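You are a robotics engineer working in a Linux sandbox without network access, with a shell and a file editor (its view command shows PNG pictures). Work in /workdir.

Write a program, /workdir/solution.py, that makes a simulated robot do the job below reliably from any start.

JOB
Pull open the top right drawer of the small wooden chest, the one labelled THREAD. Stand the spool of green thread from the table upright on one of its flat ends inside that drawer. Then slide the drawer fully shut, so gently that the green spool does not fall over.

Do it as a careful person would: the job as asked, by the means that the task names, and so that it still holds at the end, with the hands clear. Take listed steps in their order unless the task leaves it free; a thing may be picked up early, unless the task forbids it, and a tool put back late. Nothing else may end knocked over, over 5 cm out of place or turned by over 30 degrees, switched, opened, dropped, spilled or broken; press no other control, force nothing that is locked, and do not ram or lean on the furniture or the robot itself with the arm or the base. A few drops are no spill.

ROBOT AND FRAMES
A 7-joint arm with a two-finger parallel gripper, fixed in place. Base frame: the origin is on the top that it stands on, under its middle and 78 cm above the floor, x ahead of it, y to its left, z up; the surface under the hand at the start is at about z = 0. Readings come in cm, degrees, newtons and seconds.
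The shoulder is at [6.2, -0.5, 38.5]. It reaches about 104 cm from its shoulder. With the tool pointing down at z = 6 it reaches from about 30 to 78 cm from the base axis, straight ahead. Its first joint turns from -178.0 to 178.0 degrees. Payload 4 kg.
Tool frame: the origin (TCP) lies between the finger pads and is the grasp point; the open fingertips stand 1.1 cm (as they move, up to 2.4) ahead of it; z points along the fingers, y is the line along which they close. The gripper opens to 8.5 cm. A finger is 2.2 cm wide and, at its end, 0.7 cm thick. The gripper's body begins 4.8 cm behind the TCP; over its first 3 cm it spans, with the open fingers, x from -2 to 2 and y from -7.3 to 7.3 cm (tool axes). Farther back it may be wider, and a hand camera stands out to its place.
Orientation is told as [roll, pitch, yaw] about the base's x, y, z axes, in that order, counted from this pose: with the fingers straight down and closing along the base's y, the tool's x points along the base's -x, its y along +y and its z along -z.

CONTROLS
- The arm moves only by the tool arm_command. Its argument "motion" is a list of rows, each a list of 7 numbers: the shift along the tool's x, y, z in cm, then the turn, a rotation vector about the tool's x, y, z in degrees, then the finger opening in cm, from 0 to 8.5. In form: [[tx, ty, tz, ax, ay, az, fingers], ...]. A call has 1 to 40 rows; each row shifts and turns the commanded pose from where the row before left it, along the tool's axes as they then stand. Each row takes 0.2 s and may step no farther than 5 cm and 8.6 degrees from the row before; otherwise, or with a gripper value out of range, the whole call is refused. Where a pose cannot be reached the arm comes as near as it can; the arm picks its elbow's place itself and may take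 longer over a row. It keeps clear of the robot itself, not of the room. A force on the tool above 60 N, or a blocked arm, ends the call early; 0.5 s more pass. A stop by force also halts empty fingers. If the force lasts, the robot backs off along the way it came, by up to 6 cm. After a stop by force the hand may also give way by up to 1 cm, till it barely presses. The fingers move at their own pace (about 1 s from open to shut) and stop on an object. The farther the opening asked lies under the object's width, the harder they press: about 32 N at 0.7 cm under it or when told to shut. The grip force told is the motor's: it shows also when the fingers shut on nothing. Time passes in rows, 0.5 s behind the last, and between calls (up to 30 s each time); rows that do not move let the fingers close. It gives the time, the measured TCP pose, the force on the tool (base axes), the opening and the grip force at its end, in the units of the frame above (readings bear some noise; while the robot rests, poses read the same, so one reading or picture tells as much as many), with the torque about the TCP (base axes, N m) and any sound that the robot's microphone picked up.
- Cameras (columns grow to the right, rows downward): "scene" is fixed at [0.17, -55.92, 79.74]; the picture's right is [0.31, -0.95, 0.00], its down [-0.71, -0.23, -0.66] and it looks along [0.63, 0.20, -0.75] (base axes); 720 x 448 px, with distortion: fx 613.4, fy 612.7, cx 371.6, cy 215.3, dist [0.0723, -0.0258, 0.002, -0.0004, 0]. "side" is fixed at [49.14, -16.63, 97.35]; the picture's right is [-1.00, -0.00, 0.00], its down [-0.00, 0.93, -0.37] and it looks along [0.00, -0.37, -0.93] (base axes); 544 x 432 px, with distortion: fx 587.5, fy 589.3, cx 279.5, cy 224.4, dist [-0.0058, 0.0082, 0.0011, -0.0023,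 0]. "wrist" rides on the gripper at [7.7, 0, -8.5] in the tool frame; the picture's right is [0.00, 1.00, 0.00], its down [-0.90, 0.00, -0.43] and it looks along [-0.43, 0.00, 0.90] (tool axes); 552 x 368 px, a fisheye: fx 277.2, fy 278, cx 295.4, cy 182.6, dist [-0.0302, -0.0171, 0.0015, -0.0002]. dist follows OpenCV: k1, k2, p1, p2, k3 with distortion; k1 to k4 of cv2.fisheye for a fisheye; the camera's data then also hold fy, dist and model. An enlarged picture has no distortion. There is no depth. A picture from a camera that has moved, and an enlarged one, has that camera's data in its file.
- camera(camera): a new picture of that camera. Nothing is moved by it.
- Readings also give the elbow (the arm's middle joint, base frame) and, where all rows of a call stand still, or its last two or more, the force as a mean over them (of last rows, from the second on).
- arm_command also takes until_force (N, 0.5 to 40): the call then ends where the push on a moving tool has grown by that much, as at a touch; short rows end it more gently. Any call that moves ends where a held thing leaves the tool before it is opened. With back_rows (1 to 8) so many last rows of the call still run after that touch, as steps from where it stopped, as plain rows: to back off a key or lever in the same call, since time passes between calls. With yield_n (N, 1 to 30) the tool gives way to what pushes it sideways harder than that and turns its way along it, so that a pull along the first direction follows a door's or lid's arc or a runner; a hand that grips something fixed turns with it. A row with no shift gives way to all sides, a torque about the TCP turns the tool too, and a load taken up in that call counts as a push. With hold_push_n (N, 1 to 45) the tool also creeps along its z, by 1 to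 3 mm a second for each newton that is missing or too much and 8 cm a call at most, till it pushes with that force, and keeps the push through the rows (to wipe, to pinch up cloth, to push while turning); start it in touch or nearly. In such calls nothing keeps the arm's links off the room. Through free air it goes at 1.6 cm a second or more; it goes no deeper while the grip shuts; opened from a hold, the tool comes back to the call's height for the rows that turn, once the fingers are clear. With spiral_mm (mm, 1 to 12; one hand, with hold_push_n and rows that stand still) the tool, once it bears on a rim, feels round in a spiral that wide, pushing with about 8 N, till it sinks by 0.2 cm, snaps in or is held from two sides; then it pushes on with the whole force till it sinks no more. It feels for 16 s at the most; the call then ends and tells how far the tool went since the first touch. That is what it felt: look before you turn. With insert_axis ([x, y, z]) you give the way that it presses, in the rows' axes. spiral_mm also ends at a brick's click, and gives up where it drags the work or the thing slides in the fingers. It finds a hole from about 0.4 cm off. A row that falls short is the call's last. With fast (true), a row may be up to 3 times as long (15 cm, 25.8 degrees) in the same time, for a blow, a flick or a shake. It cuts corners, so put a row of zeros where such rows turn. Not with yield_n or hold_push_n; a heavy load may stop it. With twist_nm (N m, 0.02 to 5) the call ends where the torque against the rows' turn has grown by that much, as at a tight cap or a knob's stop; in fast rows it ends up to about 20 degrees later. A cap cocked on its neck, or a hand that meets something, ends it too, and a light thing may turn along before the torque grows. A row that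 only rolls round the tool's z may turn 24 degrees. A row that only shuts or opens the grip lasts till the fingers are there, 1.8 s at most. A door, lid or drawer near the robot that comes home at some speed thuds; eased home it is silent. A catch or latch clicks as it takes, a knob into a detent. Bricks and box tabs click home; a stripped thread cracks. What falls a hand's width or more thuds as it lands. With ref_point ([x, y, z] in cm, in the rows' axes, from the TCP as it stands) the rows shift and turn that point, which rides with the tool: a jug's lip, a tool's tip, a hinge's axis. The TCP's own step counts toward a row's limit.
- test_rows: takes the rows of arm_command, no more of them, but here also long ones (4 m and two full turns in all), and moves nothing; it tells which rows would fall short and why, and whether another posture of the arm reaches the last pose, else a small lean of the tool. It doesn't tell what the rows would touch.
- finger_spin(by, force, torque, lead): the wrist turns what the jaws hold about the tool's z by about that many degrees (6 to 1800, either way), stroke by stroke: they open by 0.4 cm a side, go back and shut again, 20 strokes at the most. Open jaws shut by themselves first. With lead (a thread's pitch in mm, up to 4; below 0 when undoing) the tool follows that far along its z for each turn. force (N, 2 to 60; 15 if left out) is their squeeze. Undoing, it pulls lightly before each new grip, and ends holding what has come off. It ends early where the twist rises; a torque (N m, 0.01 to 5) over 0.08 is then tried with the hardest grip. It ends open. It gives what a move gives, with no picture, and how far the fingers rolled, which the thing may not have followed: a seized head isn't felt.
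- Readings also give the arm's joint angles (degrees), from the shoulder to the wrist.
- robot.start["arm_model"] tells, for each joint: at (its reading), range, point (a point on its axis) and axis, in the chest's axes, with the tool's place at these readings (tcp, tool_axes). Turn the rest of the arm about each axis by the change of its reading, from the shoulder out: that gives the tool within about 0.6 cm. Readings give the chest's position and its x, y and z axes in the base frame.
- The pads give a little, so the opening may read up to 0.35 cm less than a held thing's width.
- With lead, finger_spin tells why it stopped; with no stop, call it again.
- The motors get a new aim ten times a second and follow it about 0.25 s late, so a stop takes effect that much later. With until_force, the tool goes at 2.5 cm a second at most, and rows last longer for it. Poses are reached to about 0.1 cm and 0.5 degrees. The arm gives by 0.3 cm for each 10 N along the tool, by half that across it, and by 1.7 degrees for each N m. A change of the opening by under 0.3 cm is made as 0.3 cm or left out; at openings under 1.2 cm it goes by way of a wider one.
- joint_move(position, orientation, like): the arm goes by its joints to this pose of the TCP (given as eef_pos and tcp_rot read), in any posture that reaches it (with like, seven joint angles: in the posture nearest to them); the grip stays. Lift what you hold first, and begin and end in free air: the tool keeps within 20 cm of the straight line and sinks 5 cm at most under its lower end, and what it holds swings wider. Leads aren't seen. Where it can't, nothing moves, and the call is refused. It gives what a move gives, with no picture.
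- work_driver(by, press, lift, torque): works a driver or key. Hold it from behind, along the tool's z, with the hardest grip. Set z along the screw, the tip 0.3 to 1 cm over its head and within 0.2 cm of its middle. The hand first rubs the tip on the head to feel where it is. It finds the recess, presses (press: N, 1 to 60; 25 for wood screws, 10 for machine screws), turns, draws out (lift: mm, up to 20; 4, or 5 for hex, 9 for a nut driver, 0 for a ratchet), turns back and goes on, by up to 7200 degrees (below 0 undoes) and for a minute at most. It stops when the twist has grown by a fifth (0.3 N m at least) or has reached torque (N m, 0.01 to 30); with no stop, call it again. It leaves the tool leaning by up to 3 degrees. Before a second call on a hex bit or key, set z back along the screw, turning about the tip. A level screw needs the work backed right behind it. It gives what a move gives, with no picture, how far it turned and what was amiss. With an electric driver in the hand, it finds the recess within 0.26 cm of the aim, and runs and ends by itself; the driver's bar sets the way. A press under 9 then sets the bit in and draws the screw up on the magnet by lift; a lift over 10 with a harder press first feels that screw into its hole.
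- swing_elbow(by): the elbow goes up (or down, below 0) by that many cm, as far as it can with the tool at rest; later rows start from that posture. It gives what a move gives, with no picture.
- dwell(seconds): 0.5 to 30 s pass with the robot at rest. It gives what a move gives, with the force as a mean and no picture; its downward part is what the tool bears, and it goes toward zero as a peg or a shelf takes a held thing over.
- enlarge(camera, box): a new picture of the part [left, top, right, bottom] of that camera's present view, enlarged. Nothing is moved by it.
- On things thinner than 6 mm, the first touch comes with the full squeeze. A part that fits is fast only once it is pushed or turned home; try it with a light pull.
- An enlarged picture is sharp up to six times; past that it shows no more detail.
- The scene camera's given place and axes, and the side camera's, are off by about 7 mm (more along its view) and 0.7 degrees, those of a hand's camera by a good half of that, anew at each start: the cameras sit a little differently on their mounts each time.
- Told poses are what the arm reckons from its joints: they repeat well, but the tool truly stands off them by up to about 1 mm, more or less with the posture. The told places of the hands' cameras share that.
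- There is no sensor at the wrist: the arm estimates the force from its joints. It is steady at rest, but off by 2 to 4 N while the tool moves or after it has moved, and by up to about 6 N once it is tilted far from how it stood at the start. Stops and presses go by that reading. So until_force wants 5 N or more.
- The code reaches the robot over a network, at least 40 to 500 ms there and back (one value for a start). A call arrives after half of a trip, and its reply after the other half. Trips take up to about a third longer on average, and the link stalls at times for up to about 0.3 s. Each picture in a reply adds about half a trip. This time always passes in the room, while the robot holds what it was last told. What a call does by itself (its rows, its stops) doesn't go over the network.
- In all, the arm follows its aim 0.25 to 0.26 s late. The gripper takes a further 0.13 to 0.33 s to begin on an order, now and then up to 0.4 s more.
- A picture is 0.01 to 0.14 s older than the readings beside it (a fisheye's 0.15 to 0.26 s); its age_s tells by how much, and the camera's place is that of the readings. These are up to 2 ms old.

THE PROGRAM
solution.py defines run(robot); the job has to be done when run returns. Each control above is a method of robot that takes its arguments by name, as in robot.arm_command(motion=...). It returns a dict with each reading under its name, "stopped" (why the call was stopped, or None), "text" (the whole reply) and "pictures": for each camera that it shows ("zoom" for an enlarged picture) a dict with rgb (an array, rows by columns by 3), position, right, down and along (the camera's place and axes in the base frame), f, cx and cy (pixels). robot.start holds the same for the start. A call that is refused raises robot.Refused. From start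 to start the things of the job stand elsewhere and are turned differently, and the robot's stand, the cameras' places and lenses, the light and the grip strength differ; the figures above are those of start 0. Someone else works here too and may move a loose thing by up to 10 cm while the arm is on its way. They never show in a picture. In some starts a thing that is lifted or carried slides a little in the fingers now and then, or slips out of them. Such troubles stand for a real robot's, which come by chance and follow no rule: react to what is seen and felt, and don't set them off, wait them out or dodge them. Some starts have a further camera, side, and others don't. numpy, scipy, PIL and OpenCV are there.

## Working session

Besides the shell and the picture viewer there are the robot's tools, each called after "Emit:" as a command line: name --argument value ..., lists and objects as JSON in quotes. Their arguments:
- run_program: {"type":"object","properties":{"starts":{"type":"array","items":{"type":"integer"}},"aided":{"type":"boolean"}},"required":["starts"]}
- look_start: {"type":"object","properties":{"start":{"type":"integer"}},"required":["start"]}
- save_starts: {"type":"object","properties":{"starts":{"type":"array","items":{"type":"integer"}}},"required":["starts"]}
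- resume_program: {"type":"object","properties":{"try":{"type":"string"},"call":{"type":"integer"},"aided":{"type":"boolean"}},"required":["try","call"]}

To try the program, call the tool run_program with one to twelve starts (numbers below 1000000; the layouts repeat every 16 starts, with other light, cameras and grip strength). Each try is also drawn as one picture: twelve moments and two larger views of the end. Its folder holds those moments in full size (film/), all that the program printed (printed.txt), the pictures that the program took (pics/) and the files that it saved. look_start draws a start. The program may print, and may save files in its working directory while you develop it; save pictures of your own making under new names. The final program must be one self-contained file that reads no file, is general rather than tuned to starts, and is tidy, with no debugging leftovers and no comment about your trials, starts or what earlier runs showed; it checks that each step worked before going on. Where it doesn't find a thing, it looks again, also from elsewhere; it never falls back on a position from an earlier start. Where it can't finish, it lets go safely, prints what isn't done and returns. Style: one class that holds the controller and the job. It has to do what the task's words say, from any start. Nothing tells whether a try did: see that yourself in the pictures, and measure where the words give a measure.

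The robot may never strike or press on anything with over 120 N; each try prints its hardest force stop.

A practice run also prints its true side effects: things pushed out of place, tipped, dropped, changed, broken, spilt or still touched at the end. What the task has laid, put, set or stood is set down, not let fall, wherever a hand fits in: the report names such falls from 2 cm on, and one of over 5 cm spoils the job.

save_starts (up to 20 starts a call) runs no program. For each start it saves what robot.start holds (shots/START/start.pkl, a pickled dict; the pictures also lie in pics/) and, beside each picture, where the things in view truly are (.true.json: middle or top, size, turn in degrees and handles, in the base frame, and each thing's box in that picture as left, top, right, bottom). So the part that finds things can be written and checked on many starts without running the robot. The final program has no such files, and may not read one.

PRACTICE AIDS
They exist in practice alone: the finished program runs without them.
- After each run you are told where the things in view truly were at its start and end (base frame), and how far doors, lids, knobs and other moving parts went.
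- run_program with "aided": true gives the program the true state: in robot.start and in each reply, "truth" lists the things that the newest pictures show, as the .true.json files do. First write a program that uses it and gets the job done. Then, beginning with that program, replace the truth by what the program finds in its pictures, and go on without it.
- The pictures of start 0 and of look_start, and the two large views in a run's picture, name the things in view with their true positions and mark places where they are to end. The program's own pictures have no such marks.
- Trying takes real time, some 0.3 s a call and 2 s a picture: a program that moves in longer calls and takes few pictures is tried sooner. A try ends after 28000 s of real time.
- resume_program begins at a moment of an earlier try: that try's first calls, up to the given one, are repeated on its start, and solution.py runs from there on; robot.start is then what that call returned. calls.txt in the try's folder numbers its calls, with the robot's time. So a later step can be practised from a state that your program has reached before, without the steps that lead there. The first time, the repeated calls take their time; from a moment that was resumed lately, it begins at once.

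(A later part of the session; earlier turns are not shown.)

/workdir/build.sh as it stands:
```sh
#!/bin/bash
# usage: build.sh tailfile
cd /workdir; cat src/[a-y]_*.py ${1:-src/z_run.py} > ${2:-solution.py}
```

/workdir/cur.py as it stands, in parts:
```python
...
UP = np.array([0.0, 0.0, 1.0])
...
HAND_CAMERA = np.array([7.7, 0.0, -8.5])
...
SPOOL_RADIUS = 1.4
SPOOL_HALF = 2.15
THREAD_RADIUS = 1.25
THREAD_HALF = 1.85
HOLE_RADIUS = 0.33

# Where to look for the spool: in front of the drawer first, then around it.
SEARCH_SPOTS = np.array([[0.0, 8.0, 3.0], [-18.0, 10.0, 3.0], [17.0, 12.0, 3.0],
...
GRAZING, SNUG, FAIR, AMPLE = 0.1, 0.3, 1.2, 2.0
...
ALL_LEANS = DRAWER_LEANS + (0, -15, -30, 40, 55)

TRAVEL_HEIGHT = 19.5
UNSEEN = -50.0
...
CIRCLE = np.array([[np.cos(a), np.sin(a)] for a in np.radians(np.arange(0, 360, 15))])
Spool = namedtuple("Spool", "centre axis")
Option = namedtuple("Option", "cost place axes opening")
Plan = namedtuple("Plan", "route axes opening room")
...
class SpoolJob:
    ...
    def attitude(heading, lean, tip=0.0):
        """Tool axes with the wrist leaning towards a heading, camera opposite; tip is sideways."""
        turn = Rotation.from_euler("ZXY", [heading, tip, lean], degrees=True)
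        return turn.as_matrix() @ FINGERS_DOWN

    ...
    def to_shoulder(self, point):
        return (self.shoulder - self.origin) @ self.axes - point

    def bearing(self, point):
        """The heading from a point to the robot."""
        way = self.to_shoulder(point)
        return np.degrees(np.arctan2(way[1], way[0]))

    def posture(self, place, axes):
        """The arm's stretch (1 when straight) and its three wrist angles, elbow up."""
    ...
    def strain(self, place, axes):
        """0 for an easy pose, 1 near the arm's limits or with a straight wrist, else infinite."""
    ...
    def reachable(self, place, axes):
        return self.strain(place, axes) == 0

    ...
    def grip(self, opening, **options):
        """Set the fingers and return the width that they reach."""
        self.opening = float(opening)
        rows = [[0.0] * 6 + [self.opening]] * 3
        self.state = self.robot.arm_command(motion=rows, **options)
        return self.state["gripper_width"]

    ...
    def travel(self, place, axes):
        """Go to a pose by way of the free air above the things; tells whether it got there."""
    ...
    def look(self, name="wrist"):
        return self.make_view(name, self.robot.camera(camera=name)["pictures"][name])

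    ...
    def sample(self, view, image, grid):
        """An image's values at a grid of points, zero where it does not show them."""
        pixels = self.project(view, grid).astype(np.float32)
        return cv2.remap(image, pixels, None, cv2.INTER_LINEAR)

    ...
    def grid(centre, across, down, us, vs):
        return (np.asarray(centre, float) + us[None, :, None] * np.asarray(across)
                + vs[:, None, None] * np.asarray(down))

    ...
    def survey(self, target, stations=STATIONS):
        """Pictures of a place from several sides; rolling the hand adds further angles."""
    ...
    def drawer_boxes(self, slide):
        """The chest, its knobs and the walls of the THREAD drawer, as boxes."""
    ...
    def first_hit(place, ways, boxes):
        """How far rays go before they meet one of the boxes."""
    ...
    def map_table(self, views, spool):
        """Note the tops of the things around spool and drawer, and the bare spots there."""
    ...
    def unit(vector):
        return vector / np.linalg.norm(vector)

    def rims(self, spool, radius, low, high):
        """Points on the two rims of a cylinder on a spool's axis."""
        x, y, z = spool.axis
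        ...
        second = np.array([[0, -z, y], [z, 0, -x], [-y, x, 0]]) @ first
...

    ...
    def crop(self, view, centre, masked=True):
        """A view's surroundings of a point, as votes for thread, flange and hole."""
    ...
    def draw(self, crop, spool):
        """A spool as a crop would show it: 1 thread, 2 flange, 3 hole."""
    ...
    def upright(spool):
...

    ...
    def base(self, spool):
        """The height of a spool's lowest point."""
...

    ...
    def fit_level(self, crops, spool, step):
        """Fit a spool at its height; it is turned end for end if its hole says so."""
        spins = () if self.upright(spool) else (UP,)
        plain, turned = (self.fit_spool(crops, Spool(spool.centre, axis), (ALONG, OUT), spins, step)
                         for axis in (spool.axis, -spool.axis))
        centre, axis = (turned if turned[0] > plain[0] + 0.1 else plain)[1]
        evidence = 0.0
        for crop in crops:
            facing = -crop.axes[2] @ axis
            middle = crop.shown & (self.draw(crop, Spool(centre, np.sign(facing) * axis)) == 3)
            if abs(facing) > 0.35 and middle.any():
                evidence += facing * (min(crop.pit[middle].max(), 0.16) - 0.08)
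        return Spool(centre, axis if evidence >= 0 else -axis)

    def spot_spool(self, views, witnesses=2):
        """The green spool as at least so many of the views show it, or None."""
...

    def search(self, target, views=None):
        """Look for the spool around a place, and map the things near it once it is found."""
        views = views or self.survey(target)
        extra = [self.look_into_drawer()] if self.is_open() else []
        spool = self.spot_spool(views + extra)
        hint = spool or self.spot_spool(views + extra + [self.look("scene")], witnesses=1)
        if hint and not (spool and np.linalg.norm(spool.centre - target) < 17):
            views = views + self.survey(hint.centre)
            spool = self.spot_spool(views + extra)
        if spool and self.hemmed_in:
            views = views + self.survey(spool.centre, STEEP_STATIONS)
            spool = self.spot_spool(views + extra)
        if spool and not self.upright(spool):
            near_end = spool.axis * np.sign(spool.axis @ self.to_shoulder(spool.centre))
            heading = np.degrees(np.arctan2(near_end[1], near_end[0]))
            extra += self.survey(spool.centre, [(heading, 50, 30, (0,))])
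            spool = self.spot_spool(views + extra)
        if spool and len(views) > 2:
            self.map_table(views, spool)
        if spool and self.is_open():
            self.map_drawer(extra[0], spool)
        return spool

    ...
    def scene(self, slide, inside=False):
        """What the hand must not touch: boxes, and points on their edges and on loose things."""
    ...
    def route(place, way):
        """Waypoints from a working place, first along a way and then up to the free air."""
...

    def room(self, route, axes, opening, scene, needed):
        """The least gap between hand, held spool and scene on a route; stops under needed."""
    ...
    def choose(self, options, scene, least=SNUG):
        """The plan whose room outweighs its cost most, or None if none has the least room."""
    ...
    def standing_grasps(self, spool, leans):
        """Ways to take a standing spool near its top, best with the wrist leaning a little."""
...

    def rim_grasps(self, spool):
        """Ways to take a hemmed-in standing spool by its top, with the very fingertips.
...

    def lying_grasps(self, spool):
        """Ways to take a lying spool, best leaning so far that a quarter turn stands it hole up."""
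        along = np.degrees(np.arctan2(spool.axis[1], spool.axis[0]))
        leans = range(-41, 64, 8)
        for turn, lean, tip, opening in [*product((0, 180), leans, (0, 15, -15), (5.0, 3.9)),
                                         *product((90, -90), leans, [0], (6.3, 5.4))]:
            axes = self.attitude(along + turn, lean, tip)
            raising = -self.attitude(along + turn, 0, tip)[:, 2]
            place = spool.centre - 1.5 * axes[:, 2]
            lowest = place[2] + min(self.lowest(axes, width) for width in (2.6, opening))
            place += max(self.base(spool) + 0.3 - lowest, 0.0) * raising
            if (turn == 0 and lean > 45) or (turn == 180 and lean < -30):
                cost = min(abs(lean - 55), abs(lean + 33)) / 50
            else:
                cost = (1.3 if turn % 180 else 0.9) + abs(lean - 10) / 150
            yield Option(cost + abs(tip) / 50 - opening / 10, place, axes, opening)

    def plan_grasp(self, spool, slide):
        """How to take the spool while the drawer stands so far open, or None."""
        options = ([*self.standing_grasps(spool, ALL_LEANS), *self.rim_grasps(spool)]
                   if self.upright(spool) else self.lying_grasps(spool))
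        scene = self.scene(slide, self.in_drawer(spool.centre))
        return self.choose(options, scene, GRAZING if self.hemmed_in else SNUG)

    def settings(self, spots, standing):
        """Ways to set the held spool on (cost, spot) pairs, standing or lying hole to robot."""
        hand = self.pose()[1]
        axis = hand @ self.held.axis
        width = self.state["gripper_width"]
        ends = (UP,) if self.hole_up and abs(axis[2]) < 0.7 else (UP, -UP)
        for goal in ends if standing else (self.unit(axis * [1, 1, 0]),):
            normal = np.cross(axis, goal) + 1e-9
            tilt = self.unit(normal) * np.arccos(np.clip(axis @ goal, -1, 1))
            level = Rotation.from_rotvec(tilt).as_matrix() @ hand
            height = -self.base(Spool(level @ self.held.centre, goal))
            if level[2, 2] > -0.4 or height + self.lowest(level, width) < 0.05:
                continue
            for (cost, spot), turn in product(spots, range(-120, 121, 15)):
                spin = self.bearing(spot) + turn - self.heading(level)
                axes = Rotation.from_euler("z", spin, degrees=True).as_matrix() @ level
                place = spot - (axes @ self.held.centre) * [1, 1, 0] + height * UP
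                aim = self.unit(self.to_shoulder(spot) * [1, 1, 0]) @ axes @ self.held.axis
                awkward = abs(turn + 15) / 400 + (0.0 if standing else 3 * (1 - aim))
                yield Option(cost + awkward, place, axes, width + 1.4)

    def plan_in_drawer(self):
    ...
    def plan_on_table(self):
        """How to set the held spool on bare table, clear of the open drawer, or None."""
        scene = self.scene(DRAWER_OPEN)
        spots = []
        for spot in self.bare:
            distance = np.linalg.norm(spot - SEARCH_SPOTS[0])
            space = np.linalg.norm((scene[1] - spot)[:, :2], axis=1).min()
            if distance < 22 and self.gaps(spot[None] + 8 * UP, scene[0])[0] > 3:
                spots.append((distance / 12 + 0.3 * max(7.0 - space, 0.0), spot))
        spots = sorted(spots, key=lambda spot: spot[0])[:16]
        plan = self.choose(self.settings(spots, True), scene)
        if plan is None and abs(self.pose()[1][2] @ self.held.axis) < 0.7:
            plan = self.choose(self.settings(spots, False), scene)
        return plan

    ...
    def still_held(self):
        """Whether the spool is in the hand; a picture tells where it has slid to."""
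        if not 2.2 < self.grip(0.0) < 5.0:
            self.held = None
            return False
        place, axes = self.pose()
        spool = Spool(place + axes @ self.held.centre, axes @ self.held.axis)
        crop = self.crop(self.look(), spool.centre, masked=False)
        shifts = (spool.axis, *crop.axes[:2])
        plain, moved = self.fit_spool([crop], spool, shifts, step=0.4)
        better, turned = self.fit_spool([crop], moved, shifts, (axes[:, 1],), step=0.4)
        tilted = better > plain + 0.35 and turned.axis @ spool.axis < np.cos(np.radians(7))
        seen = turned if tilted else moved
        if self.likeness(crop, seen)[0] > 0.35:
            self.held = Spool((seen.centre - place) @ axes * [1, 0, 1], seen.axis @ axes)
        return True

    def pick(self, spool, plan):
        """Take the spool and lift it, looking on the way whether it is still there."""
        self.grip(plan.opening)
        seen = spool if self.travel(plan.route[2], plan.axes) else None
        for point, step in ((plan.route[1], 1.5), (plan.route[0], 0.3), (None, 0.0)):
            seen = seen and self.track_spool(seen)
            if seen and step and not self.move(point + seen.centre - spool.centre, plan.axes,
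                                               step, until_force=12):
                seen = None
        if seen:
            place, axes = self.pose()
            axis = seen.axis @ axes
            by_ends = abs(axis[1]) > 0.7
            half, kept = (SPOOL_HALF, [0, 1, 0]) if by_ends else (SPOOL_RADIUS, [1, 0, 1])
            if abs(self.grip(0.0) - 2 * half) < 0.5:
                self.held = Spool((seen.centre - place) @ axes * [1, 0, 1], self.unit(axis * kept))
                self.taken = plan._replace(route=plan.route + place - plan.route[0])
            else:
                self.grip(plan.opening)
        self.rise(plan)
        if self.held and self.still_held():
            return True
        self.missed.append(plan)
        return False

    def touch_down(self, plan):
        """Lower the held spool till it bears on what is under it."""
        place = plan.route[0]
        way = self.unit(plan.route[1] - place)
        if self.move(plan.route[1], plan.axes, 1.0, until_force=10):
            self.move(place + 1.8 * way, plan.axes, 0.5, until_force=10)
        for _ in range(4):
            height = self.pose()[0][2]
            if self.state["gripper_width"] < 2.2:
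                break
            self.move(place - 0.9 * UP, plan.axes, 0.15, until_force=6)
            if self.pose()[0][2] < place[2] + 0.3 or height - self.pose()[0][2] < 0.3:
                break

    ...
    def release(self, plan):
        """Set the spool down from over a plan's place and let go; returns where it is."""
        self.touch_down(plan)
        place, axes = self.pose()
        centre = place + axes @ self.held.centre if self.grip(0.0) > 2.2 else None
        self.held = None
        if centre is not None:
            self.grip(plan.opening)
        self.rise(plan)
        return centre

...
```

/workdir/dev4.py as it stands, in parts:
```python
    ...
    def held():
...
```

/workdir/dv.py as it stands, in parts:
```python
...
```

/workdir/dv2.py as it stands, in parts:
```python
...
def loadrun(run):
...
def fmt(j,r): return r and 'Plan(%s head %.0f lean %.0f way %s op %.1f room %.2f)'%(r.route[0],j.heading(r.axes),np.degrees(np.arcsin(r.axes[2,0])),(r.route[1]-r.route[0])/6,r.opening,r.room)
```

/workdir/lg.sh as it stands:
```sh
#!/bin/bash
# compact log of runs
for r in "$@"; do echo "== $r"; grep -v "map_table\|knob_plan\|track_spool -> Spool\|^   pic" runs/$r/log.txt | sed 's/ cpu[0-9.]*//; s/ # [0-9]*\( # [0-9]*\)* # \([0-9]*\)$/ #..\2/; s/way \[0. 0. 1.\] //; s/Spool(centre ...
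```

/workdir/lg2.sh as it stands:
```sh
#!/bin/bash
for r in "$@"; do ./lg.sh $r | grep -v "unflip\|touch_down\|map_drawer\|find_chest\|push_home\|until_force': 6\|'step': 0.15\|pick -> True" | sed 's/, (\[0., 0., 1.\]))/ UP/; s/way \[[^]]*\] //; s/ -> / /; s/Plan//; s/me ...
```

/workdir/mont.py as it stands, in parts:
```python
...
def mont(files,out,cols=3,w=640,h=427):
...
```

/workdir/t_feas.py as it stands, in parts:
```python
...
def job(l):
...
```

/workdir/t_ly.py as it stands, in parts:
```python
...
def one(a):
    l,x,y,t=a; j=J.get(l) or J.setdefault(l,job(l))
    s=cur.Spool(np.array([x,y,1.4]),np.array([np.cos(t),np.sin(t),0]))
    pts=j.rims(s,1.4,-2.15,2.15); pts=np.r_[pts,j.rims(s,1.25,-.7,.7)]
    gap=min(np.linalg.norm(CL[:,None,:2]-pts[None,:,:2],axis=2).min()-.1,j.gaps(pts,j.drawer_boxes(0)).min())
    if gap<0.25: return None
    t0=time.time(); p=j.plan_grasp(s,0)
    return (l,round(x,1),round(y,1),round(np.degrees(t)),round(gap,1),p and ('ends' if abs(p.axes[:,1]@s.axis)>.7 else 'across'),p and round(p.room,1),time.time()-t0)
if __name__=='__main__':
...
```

```bash
cd /workdir; cat > t9.py <<'E'
from t_feas import *
np.set_printoptions(precision=2,suppress=True,linewidth=200)
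for run,a,b in (('018_start40',9,15),('018_start33',11,18)):
    j,v=loadrun(run); vs=[x for x in v[a:b] if x.name=='wrist']; j.slide=vs[-1].slide
    s=j.spot_spool(vs); j.map_table(vs[:5],s); print(run,s,j.bearing(s.centre),np.linalg.norm(j.to_shoulder(s.centre)[:2]))
    sc=j.scene(j.slide)
    for o in sorted(j.lying_grasps(s),key=lambda o:o.cost)[:8]:
        r=j.route(o.place,cur.UP)
        print('%.2f'%o.cost,fmt(j,cur.Plan(r,o.axes,o.opening,j.room(r,o.axes,o.opening,sc,-1))),[j.strain(p,o.axes) for p in r],np.array(j.posture(r[0],o.axes)),np.array(j.posture(r[2],o.axes)))
    print([(i,round(float(x.state['gripper_width']),2)) for i,x in enumerate(v[:40])])
E
python3 t9.py; grep -n "grip\|width" runs/018_start40/calls.txt | head -3; ./lg2.sh 018_start40 | sed -n 16,50p
```

```text
018_start40 Spool(centre=array([-8.49, 12.13,  1.4 ]), axis=array([0.08, 1.  , 0.  ])) 130.0325827176332 60.29721716091434
-0.50 Plan([-8.38 13.35  2.6 ] head 85 lean 55 way [0. 0. 1.] op 5.0 room 0.00) [inf, 1.0, 0.0] [   0.67  103.93   52.03 -168.28] [   0.62   91.56   49.95 -148.74]
-0.50 Plan([-8.42 12.94  2.95] head -95 lean -33 way [0. 0. 1.] op 5.0 room 0.89) [0.0, 0.0, 0.0] [ 0.68 82.13 28.24 44.14] [ 0.68 54.07 35.37 76.84]
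-0.39 Plan([-8.38 13.35  2.6 ] head 85 lean 55 way [0. 0. 1.] op 3.9 room 0.00) [inf, 1.0, 0.0] [   0.67  103.93   52.03 -168.28] [   0.62   91.56   49.95 -148.74]
-0.39 Plan([-8.42 12.94  2.95] head -95 lean -33 way [0. 0. 1.] op 3.9 room 0.89) [0.0, 0.0, 0.0] [ 0.68 82.13 28.24 44.14] [ 0.68 54.07 35.37 76.84]
-0.34 Plan([-8.39 13.22  2.77] head 85 lean 47 way [0. 0. 1.] op 5.0 room 0.90) [1.0, 0.0, 0.0] [   0.66  100.7    42.76 -161.06] [   0.63   82.05   42.35 -135.93]
-0.34 Plan([-8.37 13.46  2.39] head 85 lean 63 way [0. 0. 1.] op 5.0 room 0.00) [inf, inf, 1.0] [   0.68  104.75   61.13 -172.83] [   0.61   97.27   58.61 -157.98]
-0.34 Plan([-8.4  13.11  2.87] head -95 lean -41 way [0. 0. 1.] op 5.0 room 0.00) [0.0, 0.0, 0.0] [ 0.67 95.49 36.01 27.11] [ 0.65 71.72 38.05 56.64]
-0.23 Plan([-8.39 13.22  2.77] head 85 lean 47 way [0. 0. 1.] op 3.9 room 1.04) [1.0, 0.0, 0.0] [   0.66  100.7    42.76 -161.06] [   0.63   82.05   42.35 -135.93]
[(0, 8.52), (1, 8.52), (2, 8.52), (3, 8.52), (4, 8.52), (5, 8.52), (6, 5.03), (7, 5.03), (8, 5.03), (9, 8.48), (10, 8.48), (11, 8.48), (12, 8.48), (13, 8.48), (14, 8.48), (15, 5.0), (16, 5.0), (17, 5.0), (18, 8.52), (19, 8.52), (20, 8.52), (21, 8.52), (22, 8.52), (23, 8.52), (24, 5.03), (25, 5.03), (26, 5.03), (27, 8.52), (28, 8.52), (29, 8.52), (30, 8.52), (31, 8.52), (32, 8.52), (33, 6.32), (34, 6.32), (35, 6.32), (36, 4.28), (37, 4.28), (38, 8.48), (39, 8.48)]
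018_start33 Spool(centre=array([-10.91,  19.66,   1.4 ]), axis=array([-0.78,  0.62,  0.  ])) 132.86939747348293 52.84093143254279
-0.50 Plan([-11.88  20.42   2.6 ] head 142 lean 55 way [0. 0. 1.] op 5.0 room 0.00) [1.0, 1.0, inf] [   0.44 -165.48   80.4  -172.18] [   0.37 -163.29   59.34 -178.41]
-0.50 Plan([-11.55  20.17   2.95] head -38 lean -33 way [0. 0. 1.] op 5.0 room 0.00) [inf, inf, 1.0] [   0.5  -167.07   33.82    0.35] [   0.49 -137.2    10.57  -31.16]
-0.39 Plan([-11.88  20.42   2.6 ] head 142 lean 55 way [0. 0. 1.] op 3.9 room 0.00) [1.0, 1.0, inf] [   0.44 -165.48   80.4  -172.18] [   0.37 -163.29   59.34 -178.41]
-0.39 Plan([-11.55  20.17   2.95] head -38 lean -33 way [0. 0. 1.] op 3.9 room 0.00) [inf, inf, 1.0] [   0.5  -167.07   33.82    0.35] [   0.49 -137.2    10.57  -31.16]
-0.34 Plan([-11.77  20.34   2.77] head 142 lean 47 way [0. 0. 1.] op 5.0 room 0.00) [1.0, 1.0, 1.0] [   0.45 -167.13   64.16 -174.69] [   0.4  -161.88   40.12  176.95]
-0.34 Plan([-11.96  20.49   2.39] head 142 lean 63 way [0. 0. 1.] op 5.0 room 0.00) [1.0, 1.0, inf] [   0.45 -162.9    94.57 -169.61] [   0.34 -162.62   78.85 -174.48]
-0.34 Plan([-11.68  20.27   2.87] head -38 lean -41 way [0. 0. 1.] op 5.0 room 0.00) [inf, inf, inf] [   0.47 -167.67   51.23    3.41] [   0.44 -158.14   26.57   -8.54]
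-0.23 Plan([-11.77  20.34   2.77] head 142 lean 47 way [0. 0. 1.] op 3.9 room 0.00) [1.0, 1.0, 1.0] [   0.45 -167.13   64.16 -174.69] [   0.4  -161.88   40.12  176.95]
[(0, 8.53), (1, 8.53), (2, 8.53), (3, 8.53), (4, 8.53), (5, 8.53), (6, 4.54), (7, 4.54), (8, 5.04), (9, 5.04), (10, 5.04), (11, 8.53), (12, 8.53), (13, 8.53), (14, 8.53), (15, 8.53), (16, 8.53), (17, 8.53), (18, 6.34), (19, 6.34), (20, 6.34), (21, 4.46), (22, 4.46), (23, 8.53), (24, 8.53), (25, 8.53), (26, 8.53), (27, 8.53), (28, 8.53), (29, 8.53), (30, 3.89), (31, 3.89), (32, 3.89), (33, 8.5), (34, 8.5), (35, 8.5), (36, 8.5), (37, 8.5), (38, 8.5), (39, 8.5)]
159s pick False #..31
172s spot_spool ([-8.46, 12.06, 1.4 ]), ([ 0.12, 0.99, -0. ])) # 32
176s spot_spool ([-8.46, 12.01, 1.4 ]), ([ 0.1, 1. , -0. ])) 
176s plan_grasp ([-8.64 12.02 2.89] head 174 lean 7 op 6.3 room 2.00) # 33
208s still_held True ([-0.03, -0. , 1.38]), ([-0., -1., 0.]))
208s plan_on_table ([-9.13 18.71 2.78] head -136 lean 7 op 5.7 room 2.00) # 37
212s still_held True ([-0.03, 0. , 1.38]), ([ 0., -1., -0.]))
231s release [-9.11 18.75 1.41] #..42
248s spot_spool ([-8.76, 19.05, 1.4 ]), ([-0.68, 0.73, 0. ])) # 43
255s spot_spool ([-8.79, 19.1 , 1.4 ]), ([ 0.69, -0.72, 0. ])) 
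255s plan_grasp ([-8.66 19.22 2.89] head 44 lean 7 op 6.3 room 2.00) # 44
286s still_held True ([ 0.05, -0. , 1.5 ]), ([ 0., -1., 0.]))
286s plan_on_table ([-3. 19.25 2.89] head 154 lean 7 op 5.7 room 0.66) # 48
292s still_held True ([ 0.17, -0. , 1.59]), ([ 0., -1., 0.]))
311s release [-2.67 19.06 1.32] #..53
326s spot_spool ([-2.67, 19.15, 1.4 ]), ([-0.45, -0.89, 0. ])) # 54
330s spot_spool ([-2.67, 19.17, 1.4 ]), ([-0.47, -0.88, 0. ])) 
330s plan_grasp ([-2.83 19.25 2.89] head 152 lean 7 op 6.3 room 1.02) # 55
352s track_spool None 
357s pick False #..62
371s spot_spool ([-2.67, 19.16, 1.4 ]), ([-0.47, -0.88, 0. ])) # 63
375s spot_spool ([-2.67, 19.16, 1.4 ]), ([-0.47, -0.88, 0. ])) 
375s plan_grasp ([-2.88 19.27 2.89] head -28 lean -9 op 5.4 room 1.23) # 64
407s still_held True ([-0.01, -0. , 1.41]), ([-0., -1., -0.]))
407s plan_on_table ([-9.17 17.74 2.8 ] head -137 lean -9 op 5.7 room 1.81) # 68
416s still_held True ([ 0.03, -0. , 1.44]), ([ 0., -1., -0.]))
436s release [-9.29 17.56 1.34] #..73
453s spot_spool ([-9.17, 17.67, 1.4 ]), ([-0.68, 0.73, 0. ])) # 74
461s spot_spool ([-9.13, 17.65, 1.4 ]), ([ 0.67, -0.74, 0. ])) 
461s plan_grasp ([-9.25 17.78 2.89] head 132 lean 7 op 5.0 room 2.00) # 75
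491s pick False #..82
504s spot_spool ([-9.14, 17.74, 1.4 ]), ([ 0.67, -0.74, -0. ])) # 83
512s spot_spool ([-9.1 , 17.69, 1.4 ]), ([ 0.67, -0.74, 0. ])) 
512s plan_grasp ([-8.81 17.36 2.96] head 132 lean -17 op 5.0 room 2.00) # 84
543s pick False #..91
```

```bash
cd /workdir; cat > t8.py <<'E'
from dv2 import *
np.set_printoptions(precision=2,suppress=True,linewidth=200)
ims=[]
for run,a,b in (('018_start40',38,44),('018_start33',24,30),('018_start33',80,86),('018_start38',23,28)):
    j,v=loadrun(run); vs=[x for x in v[a:b] if x.name=='wrist']; j.slide=vs[-1].slide
    s=j.spot_spool(vs); print(run,s); vs=(vs+vs[-1:]*6)[:6]
    for view in vs:
        cr=j.crop(view,s.centre); f=-cr.axes[2]@s.axis; e=cur.Spool(s.centre,np.sign(f)*s.axis)
        mid=(j.draw(cr,e)==3)&cr.shown
        d=cr.focal/12; line=np.arange(-36,37)/12
        im=j.sample(view,view.rgb,j.grid(s.centre,cr.axes[0],cr.axes[1],line,line))[...,::-1].clip(0,255).astype(np.uint8)
        im=cv2.resize(im,None,fx=3,fy=3,interpolation=cv2.INTER_CUBIC)
        m=cv2.resize(np.uint8(mid[20:-20,20:-20]),None,fx=3,fy=3,interpolation=0); im[(cv2.dilate(m,np.ones((3,3)))>m)]=(255,0,255)
        cv2.putText(im,'%+.2f %.2f'%(f,cr.pit[mid].max() if mid.any() else -1),(2,16),0,0.6,(0,0,255),2); ims.append(im)
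mont(ims,'view/a.png',6,219,219)
E
python3 t8.py
```

```text
018_start40 Spool(centre=array([-8.79, 19.1 ,  1.4 ]), axis=array([ 0.69, -0.72,  0.  ]))
018_start33 Spool(centre=array([-4.86, 19.78,  1.4 ]), axis=array([ 0.71, -0.71,  0.  ]))
018_start33 Spool(centre=array([-8.83, 16.29,  1.4 ]), axis=array([ 0.85, -0.53,  0.  ]))
018_start38 Spool(centre=array([ 7.4 , 22.38,  1.4 ]), axis=array([-0.16,  0.99, -0.  ]))
```

View /workdir/view/a.png

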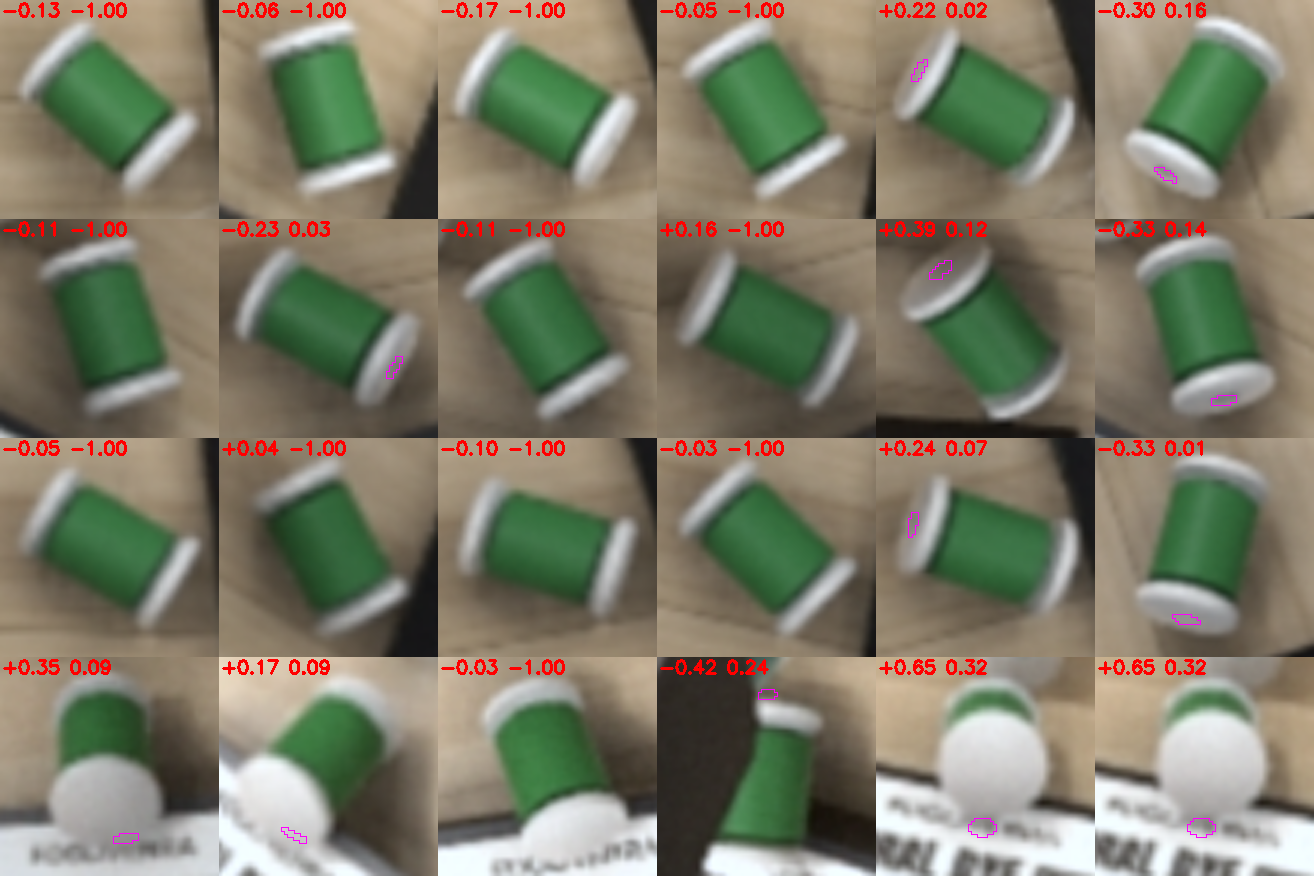

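```bash
cd /workdir; cp -r src src_v2; python3 - <<'E'
def sub(p,a,b):
    s=open(p).read(); assert a in s,(p,a); open(p,'w').write(s.replace(a,b))
def between(p,a,b,new):
    s=open(p).read(); i=s.index(a); k=s.index(b,i); open(p,'w').write(s[:i]+new+s[k:])
between('src/g_plan.py','    def lying_grasps(','    def plan_grasp(','''    def lying_grasp(self, spool, cost, turn, lean, tip=0, opening=5.0, short=1.5):
        """A grasp on a lying spool, turned from its axis and clear of what it lies on."""
        heading = np.degrees(np.arctan2(spool.axis[1], spool.axis[0])) + turn
        axes = self.attitude(heading, lean, tip)
        place = spool.centre - short * axes[:, 2]
        lowest = place[2] + min(self.lowest(axes, width) for width in (2.6, opening))
        lift = max(self.base(spool) + 0.3 - lowest, 0.0)
        return Option(cost + abs(tip) / 50 + (short - 1.5) / 2 - opening / 10,
                      place - lift * self.attitude(heading, 0, tip)[:, 2], axes, opening)

    def raising_grasps(self, spool):
        """Grasps on a lying spool that lean so far that a quarter turn stands it hole up."""
        for (cost, turn, lean), opening in product(RAISING_HOLDS, (5.0, 3.9)):
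            yield self.lying_grasp(spool, cost, turn, lean, opening=opening)

    def lifting_grasps(self, spool):
        """Grasps on a lying spool, across it or by its ends, to lay it somewhere better."""
        for lean in range(-40, 65, 8):
            cost = 1.5 + abs(lean - 8) / 150
            for turn, tip, (opening, short) in product(
                    (0, 180), (0, 15, -15), ((5.0, 1.5), (3.9, 1.5), (3.6, 2.1))):
                yield self.lying_grasp(spool, cost, turn, lean, tip, opening, short)
            for turn, opening in product((90, -90), (6.3, 5.4)):
                yield self.lying_grasp(spool, cost + 0.3, turn, lean, opening=opening)

''')
sub('src/g_plan.py','''        options = ([*self.standing_grasps(spool, ALL_LEANS), *self.rim_grasps(spool)]
                   if self.upright(spool) else self.lying_grasps(spool))
''','''        if self.upright(spool):
            options = [*self.standing_grasps(spool, ALL_LEANS), *self.rim_grasps(spool)]
        else:
            options = [*self.raising_grasps(spool), *self.lifting_grasps(spool)]
''')
sub('src/g_plan.py','standing or lying hole to robot.','standing or lying.')
sub('src/g_plan.py','''                aim = self.unit(self.to_shoulder(spot) * [1, 1, 0]) @ axes @ self.held.axis
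                awkward = abs(turn + 15) / 400 + (0.0 if standing else 3 * (1 - aim))
                yield Option(cost + awkward, place, axes, width + 1.4)
''','''                yield Option(cost + abs(turn + 15) / 400, place, axes, width + 1.4)

    def effort(self, setting, scene):
        """How hard it would be to raise the spool from where a setting lays it, give or take."""
        centre = setting.place + setting.axes @ self.held.centre
        total = 0.0
        for error in (-12, 12):
            axis = Rotation.from_euler("z", error, degrees=True).apply(setting.axes @ self.held.axis)
            plan = self.choose(self.raising_grasps(Spool(centre, axis)), scene)
            total += AMPLE - plan.room + self.strain(plan.route[0], plan.axes) / 2 if plan else 3.0
        return total
''')
sub('src/g_plan.py','''            plan = self.choose(self.settings(spots, False), scene)
''','''            plan = self.choose([setting._replace(cost=setting.cost + self.effort(setting, scene))
                                for setting in self.settings(spots[::5], False)], scene)
''')
sub('src/a_head.py','''TRAVEL_HEIGHT =''','''# Holds on a lying spool from which it can be stood up: cost, turn from its axis and lean.
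RAISING_HOLDS = ((0.0, 180, -33), (0.0, 0, 55), (0.1, 180, -41), (0.1, 0, 48), (0.2, 180, -26))

TRAVEL_HEIGHT =''')
sub('src/a_head.py','HOLE_RADIUS = 0.33\n','HOLE_RADIUS = 0.33\nLEAST_GRIP = 1.9\n')
sub('src/h_steps.py','2.2 < self.grip(0.0) < 5.0','LEAST_GRIP < self.grip(0.0) < 5.0')
sub('src/h_steps.py','self.state["gripper_width"] < 2.2','self.state["gripper_width"] < LEAST_GRIP')
sub('src/h_steps.py','self.grip(0.0) > 2.2','self.grip(0.0) > LEAST_GRIP')
sub('src/h_steps.py','(SPOOL_RADIUS, [1, 0, 1])','(THREAD_RADIUS, [1, 0, 1])')
sub('src/h_steps.py','- 2 * half) < 0.5','- 2 * half) < 0.6')
sub('src/f_spool.py','abs(facing) > 0.35','abs(facing) > 0.45')
sub('src/f_spool.py','''            near_end = spool.axis * np.sign(spool.axis @ self.to_shoulder(spool.centre))
            heading = np.degrees(np.arctan2(near_end[1], near_end[0]))
            extra += self.survey(spool.centre, [(heading, 50, 30, (0,))])
''','''            extra += self.look_at_end(spool)
''')
sub('src/f_spool.py','''    def search(self''','''    def look_at_end(self, spool):
        """A picture, if one can be had, that shows an end of a lying spool."""
        boxes = self.drawer_boxes(self.slide)
        for skew, end in product((0, 45, -45, 90, -90), (spool.axis, -spool.axis)):
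            back = self.unit(end + 1.1 * UP)
            elevation = np.degrees(np.arctan2(1.1, np.cos(np.radians(skew))))
            axes = self.attitude(np.degrees(np.arctan2(end[1], end[0])) + skew, 102 - elevation)
            place = spool.centre + 39.0 * back - axes @ HAND_CAMERA
            hidden = self.first_hit(spool.centre + SPOOL_HALF * end, back[None], boxes)[0] < np.inf
            if not hidden and self.reachable(place, axes) and self.travel(place, axes):
                return [self.look()]
        return []

    def search(self''')
E
./build.sh empty.py cur.py; awk 'length>100{print FILENAME": "FNR": "length}' src/*.py; sed -i "s/p and ('ends' if abs(p.axes\[:,1\]@s.axis)>.7 else 'across')/p and ('ends' if abs(p.axes[:,1]@s.axis)>.7 else 'raise' if p.axes[:,2]@s.axis<-0.42 else 'across')/; s/'cpu',/'raise',sum(a[5]=='raise' for a in r),'cpu',/" t_ly.py; python3 t_ly.py | head -1; cat > t9.py <<'E'
from t_feas import *
np.set_printoptions(precision=2,suppress=True,linewidth=200)
for l in range(16):
    j=job(l); sc=j.scene(10); out=''
    for c,s in cur.CIRCLE:
        p=j.choose(j.raising_grasps(cur.Spool(np.array([-9.5,16.5,1.4]),np.array([c,s,0]))),sc)
        out+='   X' if p is None else '%s%.1f'%(' *'[int(j.strain(p.route[0],p.axes))],p.room)
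    print('%2d %4.0f %3.0f'%(l,j.bearing(np.array([-9.5,16.5,0])),np.linalg.norm(j.to_shoulder(np.array([-9.5,16.5,0]))[:2])),out.replace(' 2.0','   .'))
for l in (14,6,12,1):
  j=job(l); j.slide=9.8; j.contents=np.array([[x,y,12.] for x in np.arange(-1.5,1.9,.3) for y in np.arange(-11.4,-8.7,.3)])
  for pos in ((0,4.3),(2.5,6),(-3,3),(0,7)):
    out=''
    for c,s in cur.CIRCLE[::2]:
        sp=cur.Spool(np.array([*pos,9.1]),np.array([c,s,0]))
        if np.abs(j.rims(sp,1.4,-2.15,2.15)[:,0]).max()>5.2 or j.rims(sp,1.4,-2.15,2.15)[:,1].max()>9.2: out+='    '; continue
        p=j.plan_grasp(sp,9.8); out+='   X' if p is None else ' %.1f'%p.room
    print(l,'%-10s'%(pos,),out)
E
python3 t9.py
```

```text
src/g_plan.py: 138: 101
171 none 14 ends 25 raise 52 cpu 0.9497884714115433 3.457839012145996
 0  131  56    X   X 0.7 1.0 0.7 0.9 1.4*2.0*2.0*1.7*2.0   .   .   .   .   .   X   X   X   X   X   X   X   X
 1  132  56    X   X 0.7 1.0 0.7 0.9 1.4*2.0*2.0*1.7*2.0   .   .   .   .   .   X   X   X   X   X   X   X   X
 2  134  57    X   X 0.7 1.0 0.7 0.9 1.4*2.0*2.0*1.7*2.0   .   .   .   .   .   X   X   X   X   X   X   X   X
 3  134  64    X   X 0.7 1.0 0.7 0.9 1.4   .*2.0*1.7*2.0   .   .   .   . 0.9   X   X   X   X   X   X   X   X
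 4  131  49    X   X 0.7 1.0 0.7 0.9 1.4   X   X   X   X   .   .   . 1.9   .   X   X   X   X   X   X   X   X
 5  134  57    X   X 0.7 1.0 0.7 0.9 1.4*2.0*2.0*1.7*2.0   .   .   .   .   .   X   X   X   X   X   X   X   X
 6  134  57    X   X 0.7 1.0 0.7 0.9 1.4   .*2.0*1.7*2.0   .   .   .   .   .   X   X   X   X   X   X   X   X
 7  134  64    X   X 0.7 1.0 0.7 0.9 1.4   .*2.0*1.7*2.0   .   .   .   . 0.9   X   X   X   X   X   X   X   X
 8  132  57    X   X 0.7 1.0 0.7 0.9 1.4*2.0*2.0*1.7*2.0   .   .   .   .   .   X   X   X   X   X   X   X   X
 9  132  57    X   X 0.7 1.0 0.7 0.9 1.4*2.0*2.0*1.7*2.0   .   .   .   .   .   X   X   X   X   X   X   X   X
10  131  50    X   X 0.7 1.0 0.7 0.9 1.4*2.0   X   X   X   .   .   . 1.9   .   X   X   X   X   X   X   X   X
11  137  61    X   X 0.7 1.0 0.7 0.9 1.4   .*2.0*1.7*2.0   .   .   .   .   .   X   X   X   X   X   X   X   X
12  137  61    X   X 0.7 1.0 0.7 0.9 1.4   .*2.0*1.7*2.0   .   .   .   .   .   X   X   X   X   X   X   X   X
13  131  50    X   X 0.7 1.0 0.7 0.9 1.4*2.0   X   X   X   .   .   . 1.9   .   X   X   X   X   X   X   X   X
14  131  50    X   X 0.7 1.0 0.7 0.9 1.4*2.0   X   X   X   .   .   . 1.9   .   X   X   X   X   X   X   X   X
15  137  46    X   X 0.7 1.0 0.7 0.9 1.4   X   X   X   X   X   .   . 1.9*2.0   X   X   X   X   X   X   X   X
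14 (0, 4.3)      X   X 0.5 0.4 0.5   X   X   X 0.5 0.4 0.5   X
14 (2.5, 6)      X   X   X   X   X   X   X   X   X   X   X   X
14 (-3, 3)     0.4           X         0.4           X        
14 (0, 7)        X         0.4           X         0.4        
6 (0, 4.3)      X   X   X   X   X   X   X   X   X   X   X   X
6 (2.5, 6)      X   X   X   X   X   X   X   X   X   X   X   X
6 (-3, 3)     0.4           X         0.4           X        
6 (0, 7)        X         0.4           X         0.4        
12 (0, 4.3)      X   X   X   X   X   X   X   X   X   X   X   X
12 (2.5, 6)      X   X   X   X   X   X   X   X   X   X   X   X
12 (-3, 3)     0.4           X         0.4           X        
12 (0, 7)        X           X           X           X        
1 (0, 4.3)      X   X   X   X   X   X   X   X   X   X   X   X
1 (2.5, 6)      X   X   X   X   X   X   X   X   X   X   X   X
1 (-3, 3)     0.4           X         0.4           X        
1 (0, 7)        X         0.4           X         0.4        
```

```bash
cd /workdir; cat > t9.py <<'E'
from t_feas import *
np.set_printoptions(precision=2,suppress=True,linewidth=200)
for l,pos in ((14,(2.5,6)),(6,(0,4.3))):
  j=job(l); j.slide=9.8; j.contents=np.array([[x,y,12.] for x in np.arange(-1.5,1.9,.3) for y in np.arange(-11.4,-8.7,.3)])
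  sp=cur.Spool(np.array([*pos,9.1]),np.array([0,1.,0])); sc=j.scene(9.8,True); res=[]
  for o in j.lifting_grasps(sp):
    r=j.route(o.place,cur.UP); room=j.room(r,o.axes,o.opening,sc,-1); res.append((room,o,r))
  for room,o,r in sorted(res,key=lambda a:-a[0])[:9]:
    print(l,fmt(j,cur.Plan(r,o.axes,o.opening,room)),'tip %.2f'%o.axes[2,1],[j.strain(p,o.axes) for p in r],np.array(j.posture(r[0],o.axes)),np.array(j.posture(r[2],o.axes)))
E
python3 t9.py
```

```text
14 Plan([ 1.96  6.   11.13] head 90 lean 0 way [0. 0. 1.] op 3.6 room 0.08) tip -0.26 [0.0, 0.0, 0.0] [  0.81 -17.68  42.79 -24.94] [  0.83 -15.2   51.88 -28.58]
14 Plan([ 1.96  6.   11.13] head -90 lean 0 way [0. 0. 1.] op 3.6 room 0.08) tip 0.26 [1.0, 0.0, 0.0] [  0.81 -17.68  42.79 155.06] [  0.83 -15.2   51.88 151.42]
14 Plan([ 1.96  5.71 11.11] head -90 lean 8 way [0. 0. 1.] op 3.6 room 0.04) tip 0.26 [1.0, 1.0, 0.0] [  0.87 -20.31  56.64 157.58] [  0.88 -18.63  65.21 154.12]
14 Plan([ 1.96  5.71 11.11] head 90 lean -8 way [0. 0. 1.] op 3.6 room 0.04) tip -0.26 [0.0, 0.0, 0.0] [  0.87 -20.31  56.64 -22.42] [  0.88 -18.63  65.21 -25.88]
14 Plan([ 1.96  6.29 11.11] head -90 lean -8 way [0. 0. 1.] op 3.6 room 0.04) tip 0.26 [0.0, 0.0, 0.0] [  0.77 -12.51  29.51 148.99] [  0.78  -9.72  39.22 145.61]
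14 Plan([ 1.96  6.29 11.11] head 90 lean 8 way [0. 0. 1.] op 3.6 room 0.04) tip -0.26 [0.0, 0.0, 0.0] [  0.77 -12.51  29.51 -31.01] [  0.78  -9.72  39.22 -34.39]
14 Plan([ 2.5   5.04 10.58] head 90 lean -40 way [0. 0. 1.] op 5.0 room 0.00) tip -0.00 [inf, inf, inf] [  1.11 -23.88 119.91 -38.98] [  1.12 -25.56 125.58 -42.08]
14 Plan([ 2.5   5.04 10.58] head 90 lean -40 way [0. 0. 1.] op 3.9 room 0.00) tip -0.00 [inf, inf, inf] [  1.11 -23.88 119.91 -38.98] [  1.12 -25.56 125.58 -42.08]
14 Plan([ 2.5   4.65 10.71] head 90 lean -40 way [0. 0. 1.] op 3.6 room 0.00) tip -0.00 [inf, inf, inf] [  1.12 -23.82 120.06 -38.88] [  1.12 -25.47 125.63 -41.91]
6 Plan([ 0.   4.3 11.2] head 90 lean 0 way [0. 0. 1.] op 3.6 room 0.40) tip 0.00 [inf, inf, inf] [  0.99  -0.    82.36 -42.42] [  1.     0.    97.29 -42.42]
6 Plan([ 0.   4.3 11.2] head -90 lean 0 way [0. 0. 1.] op 3.6 room 0.40) tip 0.00 [inf, inf, inf] [  0.99  -0.    82.36 137.58] [  1.     0.    97.29 137.58]
6 Plan([-0.    4.01 11.18] head 90 lean -8 way [0. 0. 1.] op 3.6 room 0.26) tip 0.00 [inf, inf, inf] [  1.03  -5.2   98.63 -40.59] [  1.05  -5.32 104.82 -41.17]
6 Plan([ 0.    4.59 11.18] head -90 lean -8 way [0. 0. 1.] op 3.6 room 0.26) tip 0.00 [0.0, 0.0, 0.0] [  0.94   6.26  64.42 132.58] [  0.95   5.88  73.76 133.64]
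6 Plan([ 0.    4.59 11.18] head 90 lean 8 way [0. 0. 1.] op 3.6 room 0.26) tip -0.00 [0.0, 0.0, 0.0] [  0.94   6.26  64.42 -47.42] [  0.95   5.88  73.76 -46.36]
6 Plan([-0.    4.01 11.18] head -90 lean 8 way [0. 0. 1.] op 3.6 room 0.26) tip -0.00 [inf, inf, inf] [  1.03  -5.2   98.63 139.41] [  1.05  -5.32 104.82 138.83]
6 Plan([ 0.    5.15 11.02] head -90 lean -24 way [0. 0. 1.] op 3.6 room 0.20) tip 0.00 [0.0, 0.0, 0.0] [  0.86  27.78  42.45 110.65] [  0.87  24.08  50.45 116.01]
6 Plan([ 0.    5.15 11.02] head 90 lean 24 way [0. 0. 1.] op 3.6 room 0.20) tip 0.00 [0.0, 0.0, 0.0] [  0.86  27.78  42.45 -69.35] [  0.87  24.08  50.45 -63.99]
6 Plan([-0.    3.45 11.02] head -90 lean 24 way [0. 0. 1.] op 3.6 room 0.20) tip 0.00 [inf, inf, inf] [  1.13 -14.76 109.72 141.2 ] [  1.13 -15.4  115.36 139.56]
```

```bash
cd /workdir; python3 - <<'E'
def sub(p,a,b):
    s=open(p).read(); assert a in s,(p,a); open(p,'w').write(s.replace(a,b))
sub('src/g_plan.py','''        centre = setting.place + setting.axes @ self.held.centre
        total = 0.0
        for error in (-12, 12):
            axis = Rotation.from_euler("z", error, degrees=True).apply(setting.axes @ self.held.axis)
            plan = self.choose(self.raising_grasps(Spool(centre, axis)), scene)
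''','''        centre = setting.place + setting.axes @ self.held.centre
        axis = setting.axes @ self.held.axis
        total = 0.0
        for error in Rotation.from_euler("z", [[-12], [12]], degrees=True).as_matrix():
            plan = self.choose(self.raising_grasps(Spool(centre, error @ axis)), scene)
''')
E
./build.sh empty.py cur.py; cat > t9.py <<'E'
from t_feas import *
np.set_printoptions(precision=2,suppress=True,linewidth=200)
j,v=loadrun('018_start40'); vs=v[9:15]; s=j.spot_spool(vs); j.map_table(vs[:5],s); print(fmt(j,j.plan_grasp(s,0)))
j.state=v[36].state; j.held=cur.Spool(*v[36].held)
t=time.time(); p=j.plan_on_table(); print(fmt(j,p),p.axes@j.held.axis,time.time()-t)
E
python3 t9.py; ./build.sh dev4.py
```

```text
Plan([-8.42 12.94  2.95] head -95 lean -33 way [0. 0. 1.] op 5.0 room 0.89)
Plan([-5.94 17.29  2.75] head 165 lean 7 way [0. 0. 1.] op 5.7 room 1.30) [ 0.25  0.97 -0.  ] 5.27273154258728
```

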